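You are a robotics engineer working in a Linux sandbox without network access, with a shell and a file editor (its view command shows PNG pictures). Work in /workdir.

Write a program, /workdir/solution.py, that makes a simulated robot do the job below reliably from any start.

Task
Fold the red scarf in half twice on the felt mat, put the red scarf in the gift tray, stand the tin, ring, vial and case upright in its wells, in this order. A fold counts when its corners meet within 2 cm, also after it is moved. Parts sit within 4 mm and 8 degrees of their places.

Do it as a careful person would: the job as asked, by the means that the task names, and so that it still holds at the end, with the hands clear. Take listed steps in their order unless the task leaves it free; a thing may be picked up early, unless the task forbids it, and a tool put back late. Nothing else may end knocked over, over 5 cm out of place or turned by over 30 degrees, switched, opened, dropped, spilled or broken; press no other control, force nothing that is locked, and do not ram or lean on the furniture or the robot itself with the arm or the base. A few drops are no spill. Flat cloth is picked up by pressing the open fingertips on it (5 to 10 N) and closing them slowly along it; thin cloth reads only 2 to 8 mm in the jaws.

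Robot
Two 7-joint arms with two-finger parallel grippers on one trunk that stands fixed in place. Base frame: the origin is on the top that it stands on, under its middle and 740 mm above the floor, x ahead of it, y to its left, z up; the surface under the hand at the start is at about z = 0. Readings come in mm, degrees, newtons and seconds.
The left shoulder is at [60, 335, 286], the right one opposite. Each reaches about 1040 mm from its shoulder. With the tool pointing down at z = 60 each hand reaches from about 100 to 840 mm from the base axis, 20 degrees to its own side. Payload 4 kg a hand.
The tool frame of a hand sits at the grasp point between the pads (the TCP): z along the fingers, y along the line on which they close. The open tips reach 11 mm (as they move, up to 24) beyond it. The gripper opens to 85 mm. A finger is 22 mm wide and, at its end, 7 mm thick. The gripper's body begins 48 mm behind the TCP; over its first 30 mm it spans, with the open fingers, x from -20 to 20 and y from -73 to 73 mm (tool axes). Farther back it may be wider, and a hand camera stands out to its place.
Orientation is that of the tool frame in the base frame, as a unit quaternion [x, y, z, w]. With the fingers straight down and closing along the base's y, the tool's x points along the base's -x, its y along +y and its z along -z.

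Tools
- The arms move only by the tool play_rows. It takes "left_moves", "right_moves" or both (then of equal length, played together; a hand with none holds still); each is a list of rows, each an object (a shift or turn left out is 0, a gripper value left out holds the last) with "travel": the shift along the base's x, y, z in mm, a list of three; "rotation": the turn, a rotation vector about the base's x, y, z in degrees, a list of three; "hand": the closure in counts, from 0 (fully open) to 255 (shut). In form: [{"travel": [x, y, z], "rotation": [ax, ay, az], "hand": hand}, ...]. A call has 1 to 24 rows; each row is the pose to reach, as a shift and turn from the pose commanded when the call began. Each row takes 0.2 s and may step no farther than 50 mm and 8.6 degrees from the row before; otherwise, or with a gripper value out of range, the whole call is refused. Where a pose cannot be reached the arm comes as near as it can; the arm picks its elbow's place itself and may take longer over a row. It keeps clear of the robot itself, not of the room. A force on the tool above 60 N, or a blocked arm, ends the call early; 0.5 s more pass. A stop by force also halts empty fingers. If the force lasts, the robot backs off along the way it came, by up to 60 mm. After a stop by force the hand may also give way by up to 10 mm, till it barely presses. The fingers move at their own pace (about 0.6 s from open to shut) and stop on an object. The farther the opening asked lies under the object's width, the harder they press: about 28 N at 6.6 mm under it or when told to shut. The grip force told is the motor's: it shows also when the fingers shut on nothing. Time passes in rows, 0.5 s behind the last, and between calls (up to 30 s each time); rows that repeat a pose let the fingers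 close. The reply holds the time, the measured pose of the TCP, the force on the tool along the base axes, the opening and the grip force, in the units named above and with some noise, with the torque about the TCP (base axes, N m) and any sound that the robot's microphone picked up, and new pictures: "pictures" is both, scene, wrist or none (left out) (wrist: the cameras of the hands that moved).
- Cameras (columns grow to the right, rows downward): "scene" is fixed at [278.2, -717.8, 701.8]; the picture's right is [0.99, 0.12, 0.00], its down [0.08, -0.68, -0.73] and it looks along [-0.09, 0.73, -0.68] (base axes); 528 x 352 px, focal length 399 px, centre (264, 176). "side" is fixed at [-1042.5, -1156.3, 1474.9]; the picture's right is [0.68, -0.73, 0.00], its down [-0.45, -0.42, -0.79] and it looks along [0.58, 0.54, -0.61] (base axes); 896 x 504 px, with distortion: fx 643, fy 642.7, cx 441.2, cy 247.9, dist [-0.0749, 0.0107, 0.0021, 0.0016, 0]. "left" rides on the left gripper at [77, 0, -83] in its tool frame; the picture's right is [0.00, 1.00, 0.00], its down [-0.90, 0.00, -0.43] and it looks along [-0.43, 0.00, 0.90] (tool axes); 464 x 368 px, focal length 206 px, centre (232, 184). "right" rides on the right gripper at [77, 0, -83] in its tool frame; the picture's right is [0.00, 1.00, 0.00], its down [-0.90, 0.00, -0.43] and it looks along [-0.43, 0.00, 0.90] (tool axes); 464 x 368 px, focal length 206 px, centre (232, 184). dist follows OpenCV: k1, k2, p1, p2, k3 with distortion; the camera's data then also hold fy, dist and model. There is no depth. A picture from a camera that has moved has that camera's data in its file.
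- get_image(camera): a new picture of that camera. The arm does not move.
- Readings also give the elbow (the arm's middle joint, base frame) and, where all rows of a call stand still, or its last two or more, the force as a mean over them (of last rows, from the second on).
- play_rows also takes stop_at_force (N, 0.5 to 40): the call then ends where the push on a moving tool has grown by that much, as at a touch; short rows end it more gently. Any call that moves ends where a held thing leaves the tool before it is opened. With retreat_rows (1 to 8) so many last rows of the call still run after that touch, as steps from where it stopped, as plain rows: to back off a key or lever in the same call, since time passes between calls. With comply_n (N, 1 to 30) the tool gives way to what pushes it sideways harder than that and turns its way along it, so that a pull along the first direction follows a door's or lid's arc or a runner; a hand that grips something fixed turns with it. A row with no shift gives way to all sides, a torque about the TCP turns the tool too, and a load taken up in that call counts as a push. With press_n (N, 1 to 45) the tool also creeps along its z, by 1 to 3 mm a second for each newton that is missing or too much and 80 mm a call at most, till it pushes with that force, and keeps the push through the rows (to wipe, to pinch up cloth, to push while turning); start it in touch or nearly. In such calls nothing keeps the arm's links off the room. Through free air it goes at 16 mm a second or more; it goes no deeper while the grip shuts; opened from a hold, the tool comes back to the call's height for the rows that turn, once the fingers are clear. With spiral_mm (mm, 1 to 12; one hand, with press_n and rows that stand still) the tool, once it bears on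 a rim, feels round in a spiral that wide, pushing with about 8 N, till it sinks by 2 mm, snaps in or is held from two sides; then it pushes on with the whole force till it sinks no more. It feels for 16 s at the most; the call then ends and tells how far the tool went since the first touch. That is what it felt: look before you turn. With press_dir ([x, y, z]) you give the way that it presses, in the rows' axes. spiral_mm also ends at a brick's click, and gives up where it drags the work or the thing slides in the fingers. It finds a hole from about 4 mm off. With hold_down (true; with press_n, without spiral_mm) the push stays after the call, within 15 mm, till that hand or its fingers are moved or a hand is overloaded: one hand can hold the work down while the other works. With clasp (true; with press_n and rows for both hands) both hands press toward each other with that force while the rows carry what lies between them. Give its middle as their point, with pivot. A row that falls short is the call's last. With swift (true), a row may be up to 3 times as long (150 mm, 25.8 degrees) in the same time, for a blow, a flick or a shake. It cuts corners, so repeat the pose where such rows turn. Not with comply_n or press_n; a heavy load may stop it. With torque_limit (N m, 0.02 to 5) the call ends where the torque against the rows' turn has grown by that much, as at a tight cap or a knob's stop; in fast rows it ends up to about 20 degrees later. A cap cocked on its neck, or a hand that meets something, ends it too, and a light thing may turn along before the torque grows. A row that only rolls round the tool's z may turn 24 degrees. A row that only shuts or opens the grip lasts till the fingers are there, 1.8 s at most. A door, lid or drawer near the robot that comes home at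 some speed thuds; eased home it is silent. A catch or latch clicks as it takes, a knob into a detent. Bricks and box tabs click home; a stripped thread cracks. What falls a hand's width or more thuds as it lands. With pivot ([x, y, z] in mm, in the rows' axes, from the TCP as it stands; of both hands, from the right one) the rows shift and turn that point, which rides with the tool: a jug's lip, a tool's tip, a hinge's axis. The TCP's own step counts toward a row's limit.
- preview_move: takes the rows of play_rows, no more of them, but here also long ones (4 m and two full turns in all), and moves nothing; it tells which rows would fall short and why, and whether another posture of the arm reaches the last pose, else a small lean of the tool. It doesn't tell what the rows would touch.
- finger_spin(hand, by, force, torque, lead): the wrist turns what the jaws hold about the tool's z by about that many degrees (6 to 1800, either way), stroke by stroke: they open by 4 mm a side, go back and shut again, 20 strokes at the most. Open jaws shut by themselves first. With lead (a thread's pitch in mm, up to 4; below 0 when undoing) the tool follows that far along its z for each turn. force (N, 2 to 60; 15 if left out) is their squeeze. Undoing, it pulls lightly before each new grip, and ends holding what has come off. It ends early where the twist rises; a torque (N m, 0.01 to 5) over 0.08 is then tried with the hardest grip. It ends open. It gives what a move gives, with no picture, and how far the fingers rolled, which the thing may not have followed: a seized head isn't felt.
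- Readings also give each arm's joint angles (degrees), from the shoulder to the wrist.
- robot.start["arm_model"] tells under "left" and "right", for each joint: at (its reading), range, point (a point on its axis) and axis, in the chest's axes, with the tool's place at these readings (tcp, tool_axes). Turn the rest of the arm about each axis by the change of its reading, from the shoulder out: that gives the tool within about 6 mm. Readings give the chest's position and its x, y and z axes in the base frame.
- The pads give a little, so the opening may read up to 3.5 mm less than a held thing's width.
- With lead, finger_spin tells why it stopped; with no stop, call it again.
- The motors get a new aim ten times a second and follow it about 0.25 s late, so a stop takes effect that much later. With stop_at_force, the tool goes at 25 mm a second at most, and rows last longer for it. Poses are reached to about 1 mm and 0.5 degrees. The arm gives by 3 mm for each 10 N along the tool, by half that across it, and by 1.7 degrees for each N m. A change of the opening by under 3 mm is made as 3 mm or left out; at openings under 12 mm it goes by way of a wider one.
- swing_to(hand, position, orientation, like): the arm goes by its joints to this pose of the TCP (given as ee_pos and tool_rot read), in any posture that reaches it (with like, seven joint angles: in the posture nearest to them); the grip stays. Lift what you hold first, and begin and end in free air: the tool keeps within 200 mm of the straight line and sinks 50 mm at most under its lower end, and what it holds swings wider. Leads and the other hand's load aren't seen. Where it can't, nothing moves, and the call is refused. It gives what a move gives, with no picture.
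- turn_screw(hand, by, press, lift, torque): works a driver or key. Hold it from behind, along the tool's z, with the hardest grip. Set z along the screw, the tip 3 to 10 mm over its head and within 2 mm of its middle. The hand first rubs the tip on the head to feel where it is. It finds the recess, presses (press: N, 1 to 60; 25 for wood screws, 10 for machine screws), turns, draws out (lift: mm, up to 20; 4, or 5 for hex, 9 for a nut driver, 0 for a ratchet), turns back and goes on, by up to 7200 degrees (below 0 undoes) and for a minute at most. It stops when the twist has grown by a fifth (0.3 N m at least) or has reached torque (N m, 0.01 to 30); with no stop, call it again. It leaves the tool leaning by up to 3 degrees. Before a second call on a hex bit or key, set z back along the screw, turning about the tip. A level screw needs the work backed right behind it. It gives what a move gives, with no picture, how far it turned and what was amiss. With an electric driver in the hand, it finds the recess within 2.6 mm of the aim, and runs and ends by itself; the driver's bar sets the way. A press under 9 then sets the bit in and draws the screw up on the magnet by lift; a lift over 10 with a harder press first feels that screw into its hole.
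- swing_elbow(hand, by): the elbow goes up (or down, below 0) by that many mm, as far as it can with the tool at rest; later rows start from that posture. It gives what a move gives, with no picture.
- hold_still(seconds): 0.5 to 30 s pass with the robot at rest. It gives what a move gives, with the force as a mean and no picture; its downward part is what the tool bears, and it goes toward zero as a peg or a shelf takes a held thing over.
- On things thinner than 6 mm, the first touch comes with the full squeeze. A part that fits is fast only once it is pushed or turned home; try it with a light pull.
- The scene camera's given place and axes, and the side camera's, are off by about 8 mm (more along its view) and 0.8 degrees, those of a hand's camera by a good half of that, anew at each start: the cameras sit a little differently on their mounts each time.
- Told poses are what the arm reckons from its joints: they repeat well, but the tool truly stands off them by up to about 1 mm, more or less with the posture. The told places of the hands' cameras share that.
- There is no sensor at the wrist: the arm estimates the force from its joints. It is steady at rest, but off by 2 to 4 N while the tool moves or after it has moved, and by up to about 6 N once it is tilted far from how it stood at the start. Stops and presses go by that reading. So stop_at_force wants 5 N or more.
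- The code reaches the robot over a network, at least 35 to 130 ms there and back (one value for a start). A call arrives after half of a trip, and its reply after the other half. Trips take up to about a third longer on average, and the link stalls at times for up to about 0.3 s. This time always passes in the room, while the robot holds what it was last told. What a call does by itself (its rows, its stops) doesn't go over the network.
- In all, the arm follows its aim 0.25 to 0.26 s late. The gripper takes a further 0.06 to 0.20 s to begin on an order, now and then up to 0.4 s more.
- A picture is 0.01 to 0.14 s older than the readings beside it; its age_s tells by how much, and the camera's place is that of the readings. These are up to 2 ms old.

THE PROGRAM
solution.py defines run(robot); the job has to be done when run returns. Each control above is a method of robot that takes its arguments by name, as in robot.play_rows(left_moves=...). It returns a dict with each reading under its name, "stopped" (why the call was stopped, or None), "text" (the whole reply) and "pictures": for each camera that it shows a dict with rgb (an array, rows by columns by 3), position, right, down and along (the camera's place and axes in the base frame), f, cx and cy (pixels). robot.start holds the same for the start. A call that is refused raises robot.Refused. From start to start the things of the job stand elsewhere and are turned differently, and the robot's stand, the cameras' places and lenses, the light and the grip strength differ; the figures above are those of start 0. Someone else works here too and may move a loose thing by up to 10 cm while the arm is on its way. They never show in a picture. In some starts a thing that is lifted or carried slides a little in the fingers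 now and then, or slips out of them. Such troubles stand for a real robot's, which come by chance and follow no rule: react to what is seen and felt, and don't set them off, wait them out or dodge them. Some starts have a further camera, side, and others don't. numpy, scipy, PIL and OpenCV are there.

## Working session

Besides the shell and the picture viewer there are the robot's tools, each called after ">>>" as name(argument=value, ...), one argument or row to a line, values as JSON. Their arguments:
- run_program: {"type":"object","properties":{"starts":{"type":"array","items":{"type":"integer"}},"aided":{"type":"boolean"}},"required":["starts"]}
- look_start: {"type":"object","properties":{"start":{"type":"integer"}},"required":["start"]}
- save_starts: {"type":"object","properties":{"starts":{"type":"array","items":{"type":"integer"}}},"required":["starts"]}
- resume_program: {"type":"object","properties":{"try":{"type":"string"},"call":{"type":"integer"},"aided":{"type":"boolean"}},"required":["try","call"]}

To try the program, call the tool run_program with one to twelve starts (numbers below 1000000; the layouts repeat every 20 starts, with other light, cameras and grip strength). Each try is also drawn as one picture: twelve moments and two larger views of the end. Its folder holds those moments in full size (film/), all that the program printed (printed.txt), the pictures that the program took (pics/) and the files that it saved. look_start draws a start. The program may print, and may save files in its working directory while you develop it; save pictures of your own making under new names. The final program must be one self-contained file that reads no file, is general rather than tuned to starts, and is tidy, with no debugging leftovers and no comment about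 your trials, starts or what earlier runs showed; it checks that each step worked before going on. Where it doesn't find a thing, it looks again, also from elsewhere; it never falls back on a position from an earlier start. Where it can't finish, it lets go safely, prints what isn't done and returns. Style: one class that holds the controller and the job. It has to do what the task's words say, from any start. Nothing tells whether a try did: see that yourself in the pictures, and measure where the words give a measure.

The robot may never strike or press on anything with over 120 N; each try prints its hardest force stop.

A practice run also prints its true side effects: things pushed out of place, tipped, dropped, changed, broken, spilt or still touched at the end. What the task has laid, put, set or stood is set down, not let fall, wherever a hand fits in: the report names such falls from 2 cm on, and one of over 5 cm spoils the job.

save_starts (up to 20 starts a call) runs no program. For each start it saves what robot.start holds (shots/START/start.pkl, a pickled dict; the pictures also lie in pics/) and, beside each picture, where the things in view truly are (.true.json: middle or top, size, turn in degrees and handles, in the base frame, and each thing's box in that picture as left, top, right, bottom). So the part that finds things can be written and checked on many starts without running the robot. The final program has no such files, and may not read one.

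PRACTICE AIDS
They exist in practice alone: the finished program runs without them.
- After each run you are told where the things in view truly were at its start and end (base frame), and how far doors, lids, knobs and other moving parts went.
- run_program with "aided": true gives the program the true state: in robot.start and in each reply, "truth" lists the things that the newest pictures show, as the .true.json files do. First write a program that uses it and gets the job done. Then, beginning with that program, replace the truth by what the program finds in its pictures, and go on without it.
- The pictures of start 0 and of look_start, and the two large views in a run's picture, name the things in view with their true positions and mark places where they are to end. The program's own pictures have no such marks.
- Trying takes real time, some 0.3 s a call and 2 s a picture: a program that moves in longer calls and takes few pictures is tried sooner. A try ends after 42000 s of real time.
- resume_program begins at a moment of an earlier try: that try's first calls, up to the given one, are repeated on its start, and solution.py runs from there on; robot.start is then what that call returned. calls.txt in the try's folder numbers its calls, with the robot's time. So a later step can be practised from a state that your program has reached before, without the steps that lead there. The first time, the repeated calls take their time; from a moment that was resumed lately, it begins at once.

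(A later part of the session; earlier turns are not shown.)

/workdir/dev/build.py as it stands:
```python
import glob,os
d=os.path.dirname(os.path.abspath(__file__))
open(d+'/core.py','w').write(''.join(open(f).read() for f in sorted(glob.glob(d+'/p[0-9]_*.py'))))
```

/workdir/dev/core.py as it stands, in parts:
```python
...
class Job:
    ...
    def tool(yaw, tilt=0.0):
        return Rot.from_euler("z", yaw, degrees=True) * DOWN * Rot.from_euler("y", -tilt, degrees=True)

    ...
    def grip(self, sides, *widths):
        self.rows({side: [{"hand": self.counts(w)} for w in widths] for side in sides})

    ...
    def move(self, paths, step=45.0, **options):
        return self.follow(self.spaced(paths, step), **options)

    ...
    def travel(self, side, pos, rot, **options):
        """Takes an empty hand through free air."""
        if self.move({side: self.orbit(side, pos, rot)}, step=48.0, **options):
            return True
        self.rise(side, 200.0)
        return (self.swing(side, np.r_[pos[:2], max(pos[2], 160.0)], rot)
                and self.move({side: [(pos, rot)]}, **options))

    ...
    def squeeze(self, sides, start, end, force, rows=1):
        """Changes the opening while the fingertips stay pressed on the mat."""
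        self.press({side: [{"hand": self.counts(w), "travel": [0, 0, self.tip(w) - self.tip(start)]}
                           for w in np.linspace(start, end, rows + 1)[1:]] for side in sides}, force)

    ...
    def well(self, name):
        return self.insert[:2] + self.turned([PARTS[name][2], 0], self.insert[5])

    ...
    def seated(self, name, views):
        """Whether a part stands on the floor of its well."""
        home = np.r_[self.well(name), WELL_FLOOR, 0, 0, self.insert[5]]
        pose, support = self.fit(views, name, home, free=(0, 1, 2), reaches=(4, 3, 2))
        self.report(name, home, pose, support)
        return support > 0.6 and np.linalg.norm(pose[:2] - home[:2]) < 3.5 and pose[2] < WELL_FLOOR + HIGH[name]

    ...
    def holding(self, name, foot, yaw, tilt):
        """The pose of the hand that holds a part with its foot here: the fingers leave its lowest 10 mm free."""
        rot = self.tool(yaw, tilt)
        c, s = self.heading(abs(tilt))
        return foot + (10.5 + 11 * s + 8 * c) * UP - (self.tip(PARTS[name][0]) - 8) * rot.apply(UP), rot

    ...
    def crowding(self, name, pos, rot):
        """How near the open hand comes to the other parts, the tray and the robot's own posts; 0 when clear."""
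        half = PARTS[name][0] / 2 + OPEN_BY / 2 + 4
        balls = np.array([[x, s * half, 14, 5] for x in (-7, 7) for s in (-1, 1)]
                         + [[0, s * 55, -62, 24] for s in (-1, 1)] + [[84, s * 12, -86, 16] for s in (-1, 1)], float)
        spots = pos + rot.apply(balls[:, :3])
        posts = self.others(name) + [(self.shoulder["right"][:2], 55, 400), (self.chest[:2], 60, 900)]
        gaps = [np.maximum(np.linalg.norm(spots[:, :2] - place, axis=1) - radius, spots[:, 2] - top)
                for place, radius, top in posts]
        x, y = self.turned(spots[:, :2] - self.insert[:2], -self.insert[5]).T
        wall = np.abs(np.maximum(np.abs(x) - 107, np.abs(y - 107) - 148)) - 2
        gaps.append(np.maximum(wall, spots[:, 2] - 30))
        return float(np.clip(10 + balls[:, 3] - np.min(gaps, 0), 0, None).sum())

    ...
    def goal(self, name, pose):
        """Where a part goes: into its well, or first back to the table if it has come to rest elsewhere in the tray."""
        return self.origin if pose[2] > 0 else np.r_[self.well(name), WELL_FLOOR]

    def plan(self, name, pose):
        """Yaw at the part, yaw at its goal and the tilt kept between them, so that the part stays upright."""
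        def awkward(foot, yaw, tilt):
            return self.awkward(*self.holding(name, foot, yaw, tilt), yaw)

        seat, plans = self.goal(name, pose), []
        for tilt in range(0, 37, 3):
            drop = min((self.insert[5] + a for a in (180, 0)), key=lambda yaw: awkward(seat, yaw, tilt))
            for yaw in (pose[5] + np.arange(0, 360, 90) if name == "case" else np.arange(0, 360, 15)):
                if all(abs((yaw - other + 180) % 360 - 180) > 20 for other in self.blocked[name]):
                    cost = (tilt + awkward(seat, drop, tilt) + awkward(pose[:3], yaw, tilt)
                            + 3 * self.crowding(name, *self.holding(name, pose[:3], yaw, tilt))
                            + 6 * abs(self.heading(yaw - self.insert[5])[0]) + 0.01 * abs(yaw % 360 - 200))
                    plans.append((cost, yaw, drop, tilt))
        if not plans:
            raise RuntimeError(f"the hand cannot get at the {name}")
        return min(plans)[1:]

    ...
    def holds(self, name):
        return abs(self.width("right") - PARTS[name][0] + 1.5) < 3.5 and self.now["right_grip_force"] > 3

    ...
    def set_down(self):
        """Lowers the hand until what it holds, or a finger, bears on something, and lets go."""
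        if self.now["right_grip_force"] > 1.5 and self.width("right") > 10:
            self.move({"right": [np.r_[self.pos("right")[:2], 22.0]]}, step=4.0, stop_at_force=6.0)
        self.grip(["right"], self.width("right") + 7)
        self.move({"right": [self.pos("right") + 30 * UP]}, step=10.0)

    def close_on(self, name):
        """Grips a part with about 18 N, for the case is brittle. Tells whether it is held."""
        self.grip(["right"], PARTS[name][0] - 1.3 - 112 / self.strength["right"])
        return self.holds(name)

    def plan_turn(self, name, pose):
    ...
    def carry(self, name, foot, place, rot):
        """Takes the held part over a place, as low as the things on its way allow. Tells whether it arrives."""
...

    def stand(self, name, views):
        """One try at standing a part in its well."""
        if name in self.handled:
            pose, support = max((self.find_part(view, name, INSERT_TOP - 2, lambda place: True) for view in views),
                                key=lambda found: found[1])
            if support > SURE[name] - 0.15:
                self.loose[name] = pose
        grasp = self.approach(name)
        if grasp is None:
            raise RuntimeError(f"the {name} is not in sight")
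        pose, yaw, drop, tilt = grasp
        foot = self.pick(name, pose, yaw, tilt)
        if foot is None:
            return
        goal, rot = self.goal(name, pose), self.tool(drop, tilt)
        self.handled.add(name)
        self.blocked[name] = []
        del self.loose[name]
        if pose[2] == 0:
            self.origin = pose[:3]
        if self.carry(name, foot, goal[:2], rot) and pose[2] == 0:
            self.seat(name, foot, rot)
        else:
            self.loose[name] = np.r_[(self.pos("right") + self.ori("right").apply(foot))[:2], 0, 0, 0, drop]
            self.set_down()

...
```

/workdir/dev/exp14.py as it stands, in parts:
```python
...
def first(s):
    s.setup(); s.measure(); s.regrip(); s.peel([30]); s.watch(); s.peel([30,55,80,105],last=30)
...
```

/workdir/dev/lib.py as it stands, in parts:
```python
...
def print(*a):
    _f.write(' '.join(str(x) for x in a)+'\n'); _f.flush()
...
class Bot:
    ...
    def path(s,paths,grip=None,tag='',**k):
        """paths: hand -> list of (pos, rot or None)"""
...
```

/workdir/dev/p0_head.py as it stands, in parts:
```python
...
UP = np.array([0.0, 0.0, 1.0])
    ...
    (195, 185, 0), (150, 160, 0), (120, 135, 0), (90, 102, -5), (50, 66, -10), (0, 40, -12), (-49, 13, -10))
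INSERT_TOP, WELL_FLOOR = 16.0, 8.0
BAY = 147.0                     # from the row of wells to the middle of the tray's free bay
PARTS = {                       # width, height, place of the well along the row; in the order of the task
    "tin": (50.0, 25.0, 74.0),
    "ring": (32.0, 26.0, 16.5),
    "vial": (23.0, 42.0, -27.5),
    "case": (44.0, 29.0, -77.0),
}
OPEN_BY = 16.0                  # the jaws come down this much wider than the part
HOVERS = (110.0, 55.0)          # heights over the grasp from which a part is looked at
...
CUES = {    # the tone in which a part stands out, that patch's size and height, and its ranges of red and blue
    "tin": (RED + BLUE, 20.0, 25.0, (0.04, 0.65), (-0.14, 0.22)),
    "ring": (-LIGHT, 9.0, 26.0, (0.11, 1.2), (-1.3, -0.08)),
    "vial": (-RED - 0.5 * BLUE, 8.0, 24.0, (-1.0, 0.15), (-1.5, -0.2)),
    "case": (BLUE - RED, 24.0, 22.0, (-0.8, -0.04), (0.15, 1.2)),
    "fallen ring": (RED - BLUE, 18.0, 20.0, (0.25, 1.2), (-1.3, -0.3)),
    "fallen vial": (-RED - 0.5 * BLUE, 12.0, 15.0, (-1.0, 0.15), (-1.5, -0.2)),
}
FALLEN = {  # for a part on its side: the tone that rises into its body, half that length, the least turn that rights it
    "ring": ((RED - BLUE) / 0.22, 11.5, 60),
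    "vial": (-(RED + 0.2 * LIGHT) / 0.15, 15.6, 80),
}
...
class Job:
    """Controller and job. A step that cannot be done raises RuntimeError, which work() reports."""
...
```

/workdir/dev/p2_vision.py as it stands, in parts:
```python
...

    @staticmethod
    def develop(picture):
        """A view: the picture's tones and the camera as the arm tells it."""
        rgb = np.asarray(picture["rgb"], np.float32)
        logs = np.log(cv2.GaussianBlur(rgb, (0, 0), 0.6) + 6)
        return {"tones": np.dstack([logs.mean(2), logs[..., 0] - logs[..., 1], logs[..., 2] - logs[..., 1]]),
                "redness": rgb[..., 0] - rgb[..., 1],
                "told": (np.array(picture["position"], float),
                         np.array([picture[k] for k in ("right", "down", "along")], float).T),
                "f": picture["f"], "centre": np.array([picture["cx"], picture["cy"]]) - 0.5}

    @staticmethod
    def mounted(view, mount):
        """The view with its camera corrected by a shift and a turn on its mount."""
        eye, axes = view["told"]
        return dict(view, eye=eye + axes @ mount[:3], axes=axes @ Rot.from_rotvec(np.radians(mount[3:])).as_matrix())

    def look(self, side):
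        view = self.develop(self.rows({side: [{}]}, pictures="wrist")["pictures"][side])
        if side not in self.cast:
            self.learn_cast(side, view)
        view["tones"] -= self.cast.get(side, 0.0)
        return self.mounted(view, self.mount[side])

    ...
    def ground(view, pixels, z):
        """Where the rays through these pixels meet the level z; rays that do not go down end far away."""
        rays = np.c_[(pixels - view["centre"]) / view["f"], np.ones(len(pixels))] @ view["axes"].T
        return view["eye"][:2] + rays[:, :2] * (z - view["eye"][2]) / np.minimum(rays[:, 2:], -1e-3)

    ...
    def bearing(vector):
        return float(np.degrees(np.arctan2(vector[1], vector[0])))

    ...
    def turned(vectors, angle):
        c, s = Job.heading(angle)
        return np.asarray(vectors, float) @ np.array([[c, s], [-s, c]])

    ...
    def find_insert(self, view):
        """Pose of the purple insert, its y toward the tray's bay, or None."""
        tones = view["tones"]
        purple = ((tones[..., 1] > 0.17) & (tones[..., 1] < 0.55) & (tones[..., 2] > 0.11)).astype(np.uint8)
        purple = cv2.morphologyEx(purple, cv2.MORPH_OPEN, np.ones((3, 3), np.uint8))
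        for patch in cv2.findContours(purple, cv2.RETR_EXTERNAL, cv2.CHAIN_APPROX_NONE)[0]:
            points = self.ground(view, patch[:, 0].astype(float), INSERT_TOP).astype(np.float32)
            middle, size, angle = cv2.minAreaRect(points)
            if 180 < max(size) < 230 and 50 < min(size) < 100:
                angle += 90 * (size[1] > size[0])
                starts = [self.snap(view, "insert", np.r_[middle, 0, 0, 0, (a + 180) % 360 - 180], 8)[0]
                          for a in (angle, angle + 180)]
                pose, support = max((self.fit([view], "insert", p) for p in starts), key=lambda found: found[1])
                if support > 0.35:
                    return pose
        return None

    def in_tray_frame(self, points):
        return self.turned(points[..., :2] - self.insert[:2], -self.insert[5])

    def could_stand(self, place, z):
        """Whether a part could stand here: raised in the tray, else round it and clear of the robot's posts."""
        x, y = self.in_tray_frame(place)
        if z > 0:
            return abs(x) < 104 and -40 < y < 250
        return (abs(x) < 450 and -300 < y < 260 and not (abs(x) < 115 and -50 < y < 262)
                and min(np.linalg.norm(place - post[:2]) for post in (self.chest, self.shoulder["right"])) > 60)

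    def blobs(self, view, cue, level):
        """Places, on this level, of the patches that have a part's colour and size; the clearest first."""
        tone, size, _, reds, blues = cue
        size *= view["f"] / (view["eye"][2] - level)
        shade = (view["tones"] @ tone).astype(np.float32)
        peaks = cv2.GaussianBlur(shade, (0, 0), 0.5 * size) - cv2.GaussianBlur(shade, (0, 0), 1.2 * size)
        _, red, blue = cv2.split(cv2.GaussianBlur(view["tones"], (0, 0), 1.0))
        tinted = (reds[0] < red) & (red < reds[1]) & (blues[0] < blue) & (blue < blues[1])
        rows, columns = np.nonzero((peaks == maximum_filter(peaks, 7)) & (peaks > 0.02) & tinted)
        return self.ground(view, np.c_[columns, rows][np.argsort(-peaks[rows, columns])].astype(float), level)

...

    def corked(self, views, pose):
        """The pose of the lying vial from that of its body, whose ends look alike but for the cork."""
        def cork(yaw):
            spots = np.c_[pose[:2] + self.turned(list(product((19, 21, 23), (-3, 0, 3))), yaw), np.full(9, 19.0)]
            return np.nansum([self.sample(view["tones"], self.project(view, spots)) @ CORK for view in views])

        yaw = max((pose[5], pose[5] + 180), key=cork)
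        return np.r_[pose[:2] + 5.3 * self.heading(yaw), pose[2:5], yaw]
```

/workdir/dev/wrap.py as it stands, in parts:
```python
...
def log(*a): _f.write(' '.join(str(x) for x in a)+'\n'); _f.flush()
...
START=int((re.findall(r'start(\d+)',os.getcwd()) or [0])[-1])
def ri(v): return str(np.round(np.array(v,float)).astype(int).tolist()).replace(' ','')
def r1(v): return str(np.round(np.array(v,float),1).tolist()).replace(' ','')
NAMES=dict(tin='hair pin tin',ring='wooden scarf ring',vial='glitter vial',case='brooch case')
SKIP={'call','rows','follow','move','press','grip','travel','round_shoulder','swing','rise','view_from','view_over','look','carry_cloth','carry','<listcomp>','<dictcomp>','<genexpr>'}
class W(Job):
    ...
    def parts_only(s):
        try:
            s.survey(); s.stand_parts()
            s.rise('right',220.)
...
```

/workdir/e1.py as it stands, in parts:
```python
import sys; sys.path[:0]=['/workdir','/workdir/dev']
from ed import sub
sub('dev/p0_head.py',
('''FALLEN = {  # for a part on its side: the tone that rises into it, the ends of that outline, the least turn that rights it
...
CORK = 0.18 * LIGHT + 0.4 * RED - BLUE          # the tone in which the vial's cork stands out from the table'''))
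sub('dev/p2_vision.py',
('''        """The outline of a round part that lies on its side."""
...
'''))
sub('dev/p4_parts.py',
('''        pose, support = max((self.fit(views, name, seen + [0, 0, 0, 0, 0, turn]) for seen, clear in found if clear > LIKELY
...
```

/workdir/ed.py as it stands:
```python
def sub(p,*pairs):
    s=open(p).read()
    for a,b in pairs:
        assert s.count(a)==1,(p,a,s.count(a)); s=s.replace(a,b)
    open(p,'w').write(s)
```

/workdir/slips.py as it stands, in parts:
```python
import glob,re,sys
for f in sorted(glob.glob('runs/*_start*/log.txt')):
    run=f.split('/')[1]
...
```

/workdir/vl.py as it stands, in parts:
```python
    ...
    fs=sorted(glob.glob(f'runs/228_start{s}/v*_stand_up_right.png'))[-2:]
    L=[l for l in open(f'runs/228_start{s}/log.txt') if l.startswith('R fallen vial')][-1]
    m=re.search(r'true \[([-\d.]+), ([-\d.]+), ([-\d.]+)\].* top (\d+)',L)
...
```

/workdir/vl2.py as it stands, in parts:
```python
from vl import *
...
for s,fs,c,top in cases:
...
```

```bash
cd /workdir; cat > e2.py <<'E'
import sys; sys.path[:0]=['/workdir','/workdir/dev']
from ed import sub
sub('dev/p2_vision.py',
('''        x, y = self.in_tray_frame(place)
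        if z > 0:
            return abs(x) < 104 and -40 < y < 250
''','''        if z > 0:
            return self.in_tray(place)
        x, y = self.in_tray_frame(place)
'''),
('''    def could_stand(self, place, z):''','''    def in_tray(self, places):
        x, y = self.in_tray_frame(places).T
        return (np.abs(x) < 104) & (-40 < y) & (y < 250)

    def could_stand(self, place, z):'''),
('''    def blobs(self, view, cue, level):
        """Places, on this level, of the patches that have a part's colour and size; the clearest first."""
        tone, size, _, reds, blues = cue
''','''    @staticmethod
    def tinted(view, cue):
        """Mask of the pixels that have a part's colour."""
        reds, blues = cue[3:]
        _, red, blue = cv2.split(cv2.GaussianBlur(view["tones"], (0, 0), 1.0))
        return (reds[0] < red) & (red < reds[1]) & (blues[0] < blue) & (blue < blues[1])

    def blobs(self, view, cue, level):
        """Places, on this level, of the patches that have a part's colour and size; the clearest first."""
        tone, size = cue[:2]
'''),
('''        _, red, blue = cv2.split(cv2.GaussianBlur(view["tones"], (0, 0), 1.0))
        tinted = (reds[0] < red) & (red < reds[1]) & (blues[0] < blue) & (blue < blues[1])
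        rows, columns = np.nonzero((peaks == maximum_filter(peaks, 7)) & (peaks > 0.02) & tinted)
''','''        rows, columns = np.nonzero((peaks == maximum_filter(peaks, 7)) & (peaks > 0.02) & self.tinted(view, cue))
'''),
('''    def corked(self, views, pose):''','''    def patch_in_tray(self, view, name):
        """Pixels of the largest patch inside the tray's rim that has the colour of a ring or vial."""
        tinted = self.tinted(view, CUES["fallen " + name])
        tinted[tinted] = self.in_tray(self.ground(view, np.argwhere(tinted)[:, ::-1], RIM))
        tinted = cv2.morphologyEx(tinted.astype(np.uint8), cv2.MORPH_OPEN, np.ones((5, 5), np.uint8))
        labels = cv2.connectedComponents(tinted)[1]
        return np.argwhere(labels == np.bincount(labels.ravel(), minlength=2)[1:].argmax() + 1)[:, ::-1]

    def astray(self, views, name):
        """Where a ring or vial that rests anyhow in the tray can be gripped, its length along the yaw; or None."""
        patches = [self.patch_in_tray(view, name) for view in views]
        if min(map(len, patches)) < 150:
            return None

        def points(z):
            return [self.ground(view, patch, z) for view, patch in zip(views, patches)]

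        apart, z = min((np.linalg.norm(np.subtract(*(seen.mean(0) for seen in points(z)))), z) for z in range(16, 50))
        seen = np.vstack(points(z))
        spreads, axes = np.linalg.eigh(np.cov(seen.T))
        if apart > 8 or spreads[1] > 15 ** 2:
            return None
        return np.r_[seen.mean(0), max(z - 19, WELL_FLOOR), 0, 0, self.bearing(axes[:, 1])]

    def corked(self, views, pose):'''))
sub('dev/p0_head.py',('INSERT_TOP, WELL_FLOOR = 16.0, 8.0','RIM, INSERT_TOP, WELL_FLOOR = 30.0, 16.0, 8.0           # heights in the tray'))
sub('dev/p4_parts.py',('spots[:, 2] - 30))','spots[:, 2] - RIM))'),
('''        seat, plans = self.goal(name, pose), []
''','''        seat, plans = self.goal(name, pose), []
        yaws = np.arange(0, 360, 15)
        if name == "case":
            yaws = pose[5] + np.arange(0, 360, 90)
        elif name == "vial" and pose[2] > 0:
            yaws = pose[5] + np.array([-25, 0, 25, 155, 180, 205])
'''),
('''            for yaw in (pose[5] + np.arange(0, 360, 90) if name == "case" else np.arange(0, 360, 15)):
''','''            for yaw in yaws:
'''),
('''    def close_on(self, name):
        """Grips a part with about 18 N, for the case is brittle. Tells whether it is held."""
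        self.grip(["right"], PARTS[name][0] - 1.3 - 112 / self.strength["right"])
        return self.holds(name)
''','''    def squeeze(self, width):
        """Grips a thing of this width with about 18 N, for the case is brittle."""
        self.grip(["right"], width - 1.3 - 112 / self.strength["right"])

    def close_on(self, name):
        self.squeeze(PARTS[name][0])
        return self.holds(name)
'''),
('''    def stand(self, name, views):
        """One try at standing a part in its well."""
        if name in self.handled:
''','''    def fetch_back(self, name, pose):
        """Takes a ring or vial that rests anyhow in the tray back to where it came from."""
        yaw, drop, tilt = self.plan(name, pose)
        pos, rot = self.holding(name, pose[:3], yaw, tilt)
        if not (self.travel("right", pos + HOVERS[-1] * UP, rot, grip=PARTS[name][0] + OPEN_BY + 5)
                and self.move({"right": [(pos, rot)]}, step=6.0, stop_at_force=8.0)):
            self.blocked[name].append(yaw)
            return
        self.squeeze(min(PARTS[name][:2]))
        if self.now["right_grip_force"] > 3:
            self.carry(name, rot.inv().apply(pose[:3] - pos), self.origin[:2], self.tool(drop, tilt))
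            self.loose[name], self.blocked[name] = np.r_[self.origin, 0, 0, 0], []
            self.gripped[name] = self.origin[:2]
        self.set_down()

    def stand(self, name, views):
        """One try at standing a part in its well."""
        if name in self.handled and name in FALLEN:
            pose = self.astray(views, name)
            if pose is not None:
                self.fetch_back(name, pose)
                return
        elif name in self.handled:
'''))
E
cp dev/p2_vision.py dev/old229_p2.txt; cp dev/p4_parts.py dev/old229_p4.txt; cp dev/p0_head.py dev/old229_p0.txt
python3 e2.py; python3 dev/build.py; cat > as.py <<'E'
import sys,pickle,glob,re,os,numpy as np
sys.path[:0]=['/workdir/dev']
from core import *
from PIL import Image
def load(f):
    d=pickle.load(open(f[:-4]+'.pkl','rb')); d['rgb']=np.array(Image.open(f)); v=Job.develop(d)
    if d.get('cast') is not None: v['tones']-=d['cast']
    return Job.mounted(v,d['mount']),d
j=Job.__new__(Job); res={'ring':[],'vial':[]}
dirs=[d for d in sorted(glob.glob('runs/*_start*')) if int(d[5:8])>=109 and glob.glob(d+'/v*_study_wells_right.png')]
print(len(dirs))
for d in dirs:
    fs=sorted(glob.glob(d+'/v*_study_wells_right.png'))
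    for a,b in zip(fs[::2],fs[1::2]):
        try: (va,da),(vb,db)=load(a),load(b)
        except Exception as e: continue
        if db.get('cast') is None: continue
        j.insert=db['insert']
        for name,nm in (('ring','wooden scarf ring'),('vial','glitter vial')):
            t=db['truth'].get(nm); n=[len(j.patch_in_tray(v,name)) for v in (va,vb)]; p=j.astray([va,vb],name)
            inside=bool(t) and bool(j.in_tray(np.array(t['centre'][:2])))
            res[name].append((inside,min(n),max(n),None if p is None or not t else np.r_[p[:2]-t['centre'][:2],p[2]],a,p is not None,bool(t)))
for name,R in res.items():
    I=[r for r in R if r[0]]; O=[r for r in R if not r[0] and r[6]]
    print(name,'in',len(I),'found',sum(r[5] for r in I),'least px',sorted(r[1] for r in I)[:5]); E=np.array([r[3] for r in I if r[5]]); print(E.mean(0).round(1),E.std(0).round(1),np.abs(E).max(0).round(1))
    print(' out',len(O),'false',[(r[4],r[1]) for r in O if r[5]][:8],'most px',sorted((r[1],r[2]) for r in O)[-6:])
E
python3 as.py
```

```text
41
ring in 46 found 36 least px [44, 83, 83, 121, 121]
[-1.4  2.5 16.6] [0.6 1.9 2.9] [ 2.9  6.2 21. ]
 out 33 false [] most px [(0, 0), (0, 0), (0, 0), (0, 0), (0, 0), (0, 0)]
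vial in 34 found 1 least px [35, 40, 45, 50, 50]
[-1.8  0.3 29. ] [0. 0. 0.] [ 1.8  0.3 29. ]
 out 45 false [] most px [(0, 301), (0, 359), (0, 435), (0, 489), (0, 492), (191, 749)]
```

```bash
cd /workdir; cat > e3.py <<'E'
import sys; sys.path[:0]=['/workdir','/workdir/dev']
from ed import sub
sub('dev/p2_vision.py',
('''np.ones((5, 5), np.uint8))
        labels = cv2.connectedComponents(tinted)[1]
        return np.argwhere(labels == np.bincount(labels.ravel(), minlength=2)[1:].argmax() + 1)[:, ::-1]
''','''np.ones((3, 3), np.uint8))
        tinted = cv2.morphologyEx(tinted, cv2.MORPH_CLOSE, np.ones((9, 9), np.uint8))
        hulls = [cv2.convexHull(c) for c in cv2.findContours(tinted, cv2.RETR_EXTERNAL, cv2.CHAIN_APPROX_NONE)[0]]
        mask = np.zeros_like(tinted)
        if hulls:
            cv2.fillConvexPoly(mask, max(hulls, key=cv2.contourArea), 1)
        return np.argwhere(mask)[:, ::-1]
'''),
('''        if min(map(len, patches)) < 150:''','''        if min(map(len, patches)) < 250:'''),
('''max(z - 19, WELL_FLOOR), 0, 0''','''WELL_FLOOR, 0, 0'''))
sub('dev/p0_head.py',('''12.0, 15.0, (-1.0, 0.15), (-1.5, -0.2))''','''12.0, 15.0, (-1.5, -0.08), (-1.5, -0.15))'''))
sub('dev/p4_parts.py',
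('''        if name in self.handled and name in FALLEN:
            pose = self.astray(views, name)
            if pose is not None:
                self.fetch_back(name, pose)
                return
        elif name in self.handled:
''','''        if name in self.handled:
            pose = self.astray(views, name) if name in FALLEN else None
            if pose is not None:
                self.fetch_back(name, pose)
                return
'''))
E
python3 e3.py; python3 dev/build.py; python3 as.py; python3 vl2.py; cat > as2.py <<'E'
import sys,json,numpy as np
sys.path[:0]=['/workdir/dev']
from core import *
from PIL import Image
j=Job.__new__(Job); j.insert=np.array([293.,-185,0,0,0,0])
def ld(f):
    d=json.load(open(f[:-4]+'.json')); d['rgb']=np.array(Image.open(f).convert('RGB')); return Job.mounted(Job.develop(d),np.zeros(6))
V=[ld(f'runs/229_start1048/pics/{k}_right.png') for k in (192,194)]
print([len(j.patch_in_tray(v,'ring')) for v in V],j.astray(V,'ring'),j.astray(V,'vial'))
E
python3 as2.py
cat > dev/exp34.py <<'E'
from wrap import *
class T(W):
    """forced drops of ring and vial over the insert, then the normal recovery"""
    dropped=()
    def seat(s,name,foot,rot):
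        if name in FALLEN and name not in s.dropped:
            s.dropped+=(name,); g=np.random.default_rng(START*7+len(s.dropped))
            off=s.turned([g.uniform(-16,9),g.uniform(-14,14)],s.insert[5])
            if np.linalg.norm(off)<9: off*=9/np.linalg.norm(off)
            s.move({'right':[(np.r_[s.well(name)+off,44.]-rot.apply(foot),rot)]}); s.grip(['right'],60); s.look('right')
            t=s.truth[NAMES[name]]; log('R dropped',name,ri(off),ri(np.array(t['centre'])-np.r_[s.well(name),0]),'tilt',t['tilt']); return
        super().seat(name,foot,rot)
    def fetch_back(s,name,pose):
        t=s.truth[NAMES[name]]; log('R astray',name,r1(pose[:2]-t['centre'][:2]),'yaw',round(pose[5]),t['yaw'],'tilt',t['tilt'])
        super().fetch_back(name,pose); s.look('right'); t=s.truth[NAMES[name]]; log('R fetched',name,ri(t['centre']),'origin',ri(s.origin),'tilt',t['tilt'])
    def report_fallen(s,name,pose,support):
        t=s.truth[NAMES[name]]; log('R fallen',name,r1(pose[[0,1,5]]),round(support,2),'true',t['centre'],t['yaw'],t['tilt'])
    def stand_up(s,name,pose):
        r=super().stand_up(name,pose); log('R stood',name,r,s.truth[NAMES[name]]['centre'],s.truth[NAMES[name]]['tilt']); return r
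    def stand(s,name,views):
        if name=='case': raise RuntimeError('enough')
        super().stand(name,views)
E
cat > solution.py <<'E'
import sys; sys.path.insert(0,'/workdir/dev')
from exp34 import *
def run(robot): T(robot).parts_only()
E
```

```text
41
ring in 46 found 46 least px [274, 544, 564, 585, 592]
[ 0.4 -0.5  8. ] [0.5 1.  0. ] [1.5 2.5 8. ]
 out 33 false [] most px [(0, 0), (0, 0), (0, 0), (0, 0), (0, 0), (0, 0)]
vial in 34 found 0 least px [100, 116, 118, 118, 121]
469 [0.91 0.98] 0.94 [0.6 1.8] -1 [0.16 0.12]
472 [0.92 0.97] 0.88 [-1.1 -1.7] 0 [0.17 0.17]
476 [0.74 0.88] 0.81 [ 0.  -0.1] 0 [0.13 0.14]
477 [0.79 1.  ] 0.87 [-2.1  0.4] 0 [0.21 0.25]
478 [0.74 0.97] 0.8 [0.4 1. ] 1 [0.16 0.21]
480 [0.83 0.79] 0.78 [-0.3 -1.4] -7 [0.06 0.2 ]
483 [0.75 0.95] 0.84 [-0. -0.] -1 [0.12 0.17]
[1075, 1236] [ 316.34032522 -183.42541993    8.            0.            0.
  172.96469728] None
/workdir/as.py:25: RuntimeWarning: Mean of empty slice.
  print(name,'in',len(I),'found',sum(r[5] for r in I),'least px',sorted(r[1] for r in I)[:5]); E=np.array([r[3] for r in I if r[5]]); print(E.mean(0).round(1),E.std(0).round(1),np.abs(E).max(0).round(1))
numpy/_core/_methods.py:144: RuntimeWarning: invalid value encountered in scalar divide
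  ret = ret.dtype.type(ret / rcount)
numpy/_core/_methods.py:222: RuntimeWarning: Degrees of freedom <= 0 for slice
  ret = _var(a, axis=axis, dtype=dtype, out=out, ddof=ddof,
numpy/_core/_methods.py:180: RuntimeWarning: invalid value encountered in divide
  arrmean = um.true_divide(arrmean, div, out=arrmean,
numpy/_core/_methods.py:214: RuntimeWarning: invalid value encountered in scalar divide
  ret = ret.dtype.type(ret / rcount)
Traceback (most recent call last):
  File "/workdir/as.py", line 25, in <module>
    print(name,'in',len(I),'found',sum(r[5] for r in I),'least px',sorted(r[1] for r in I)[:5]); E=np.array([r[3] for r in I if r[5]]); print(E.mean(0).round(1),E.std(0).round(1),np.abs(E).max(0).round(1))
                                                                                                                                                                                   ~~~~~~~~~~~~~^^^
ValueError: zero-size array to reduction operation maximum which has no identity
```

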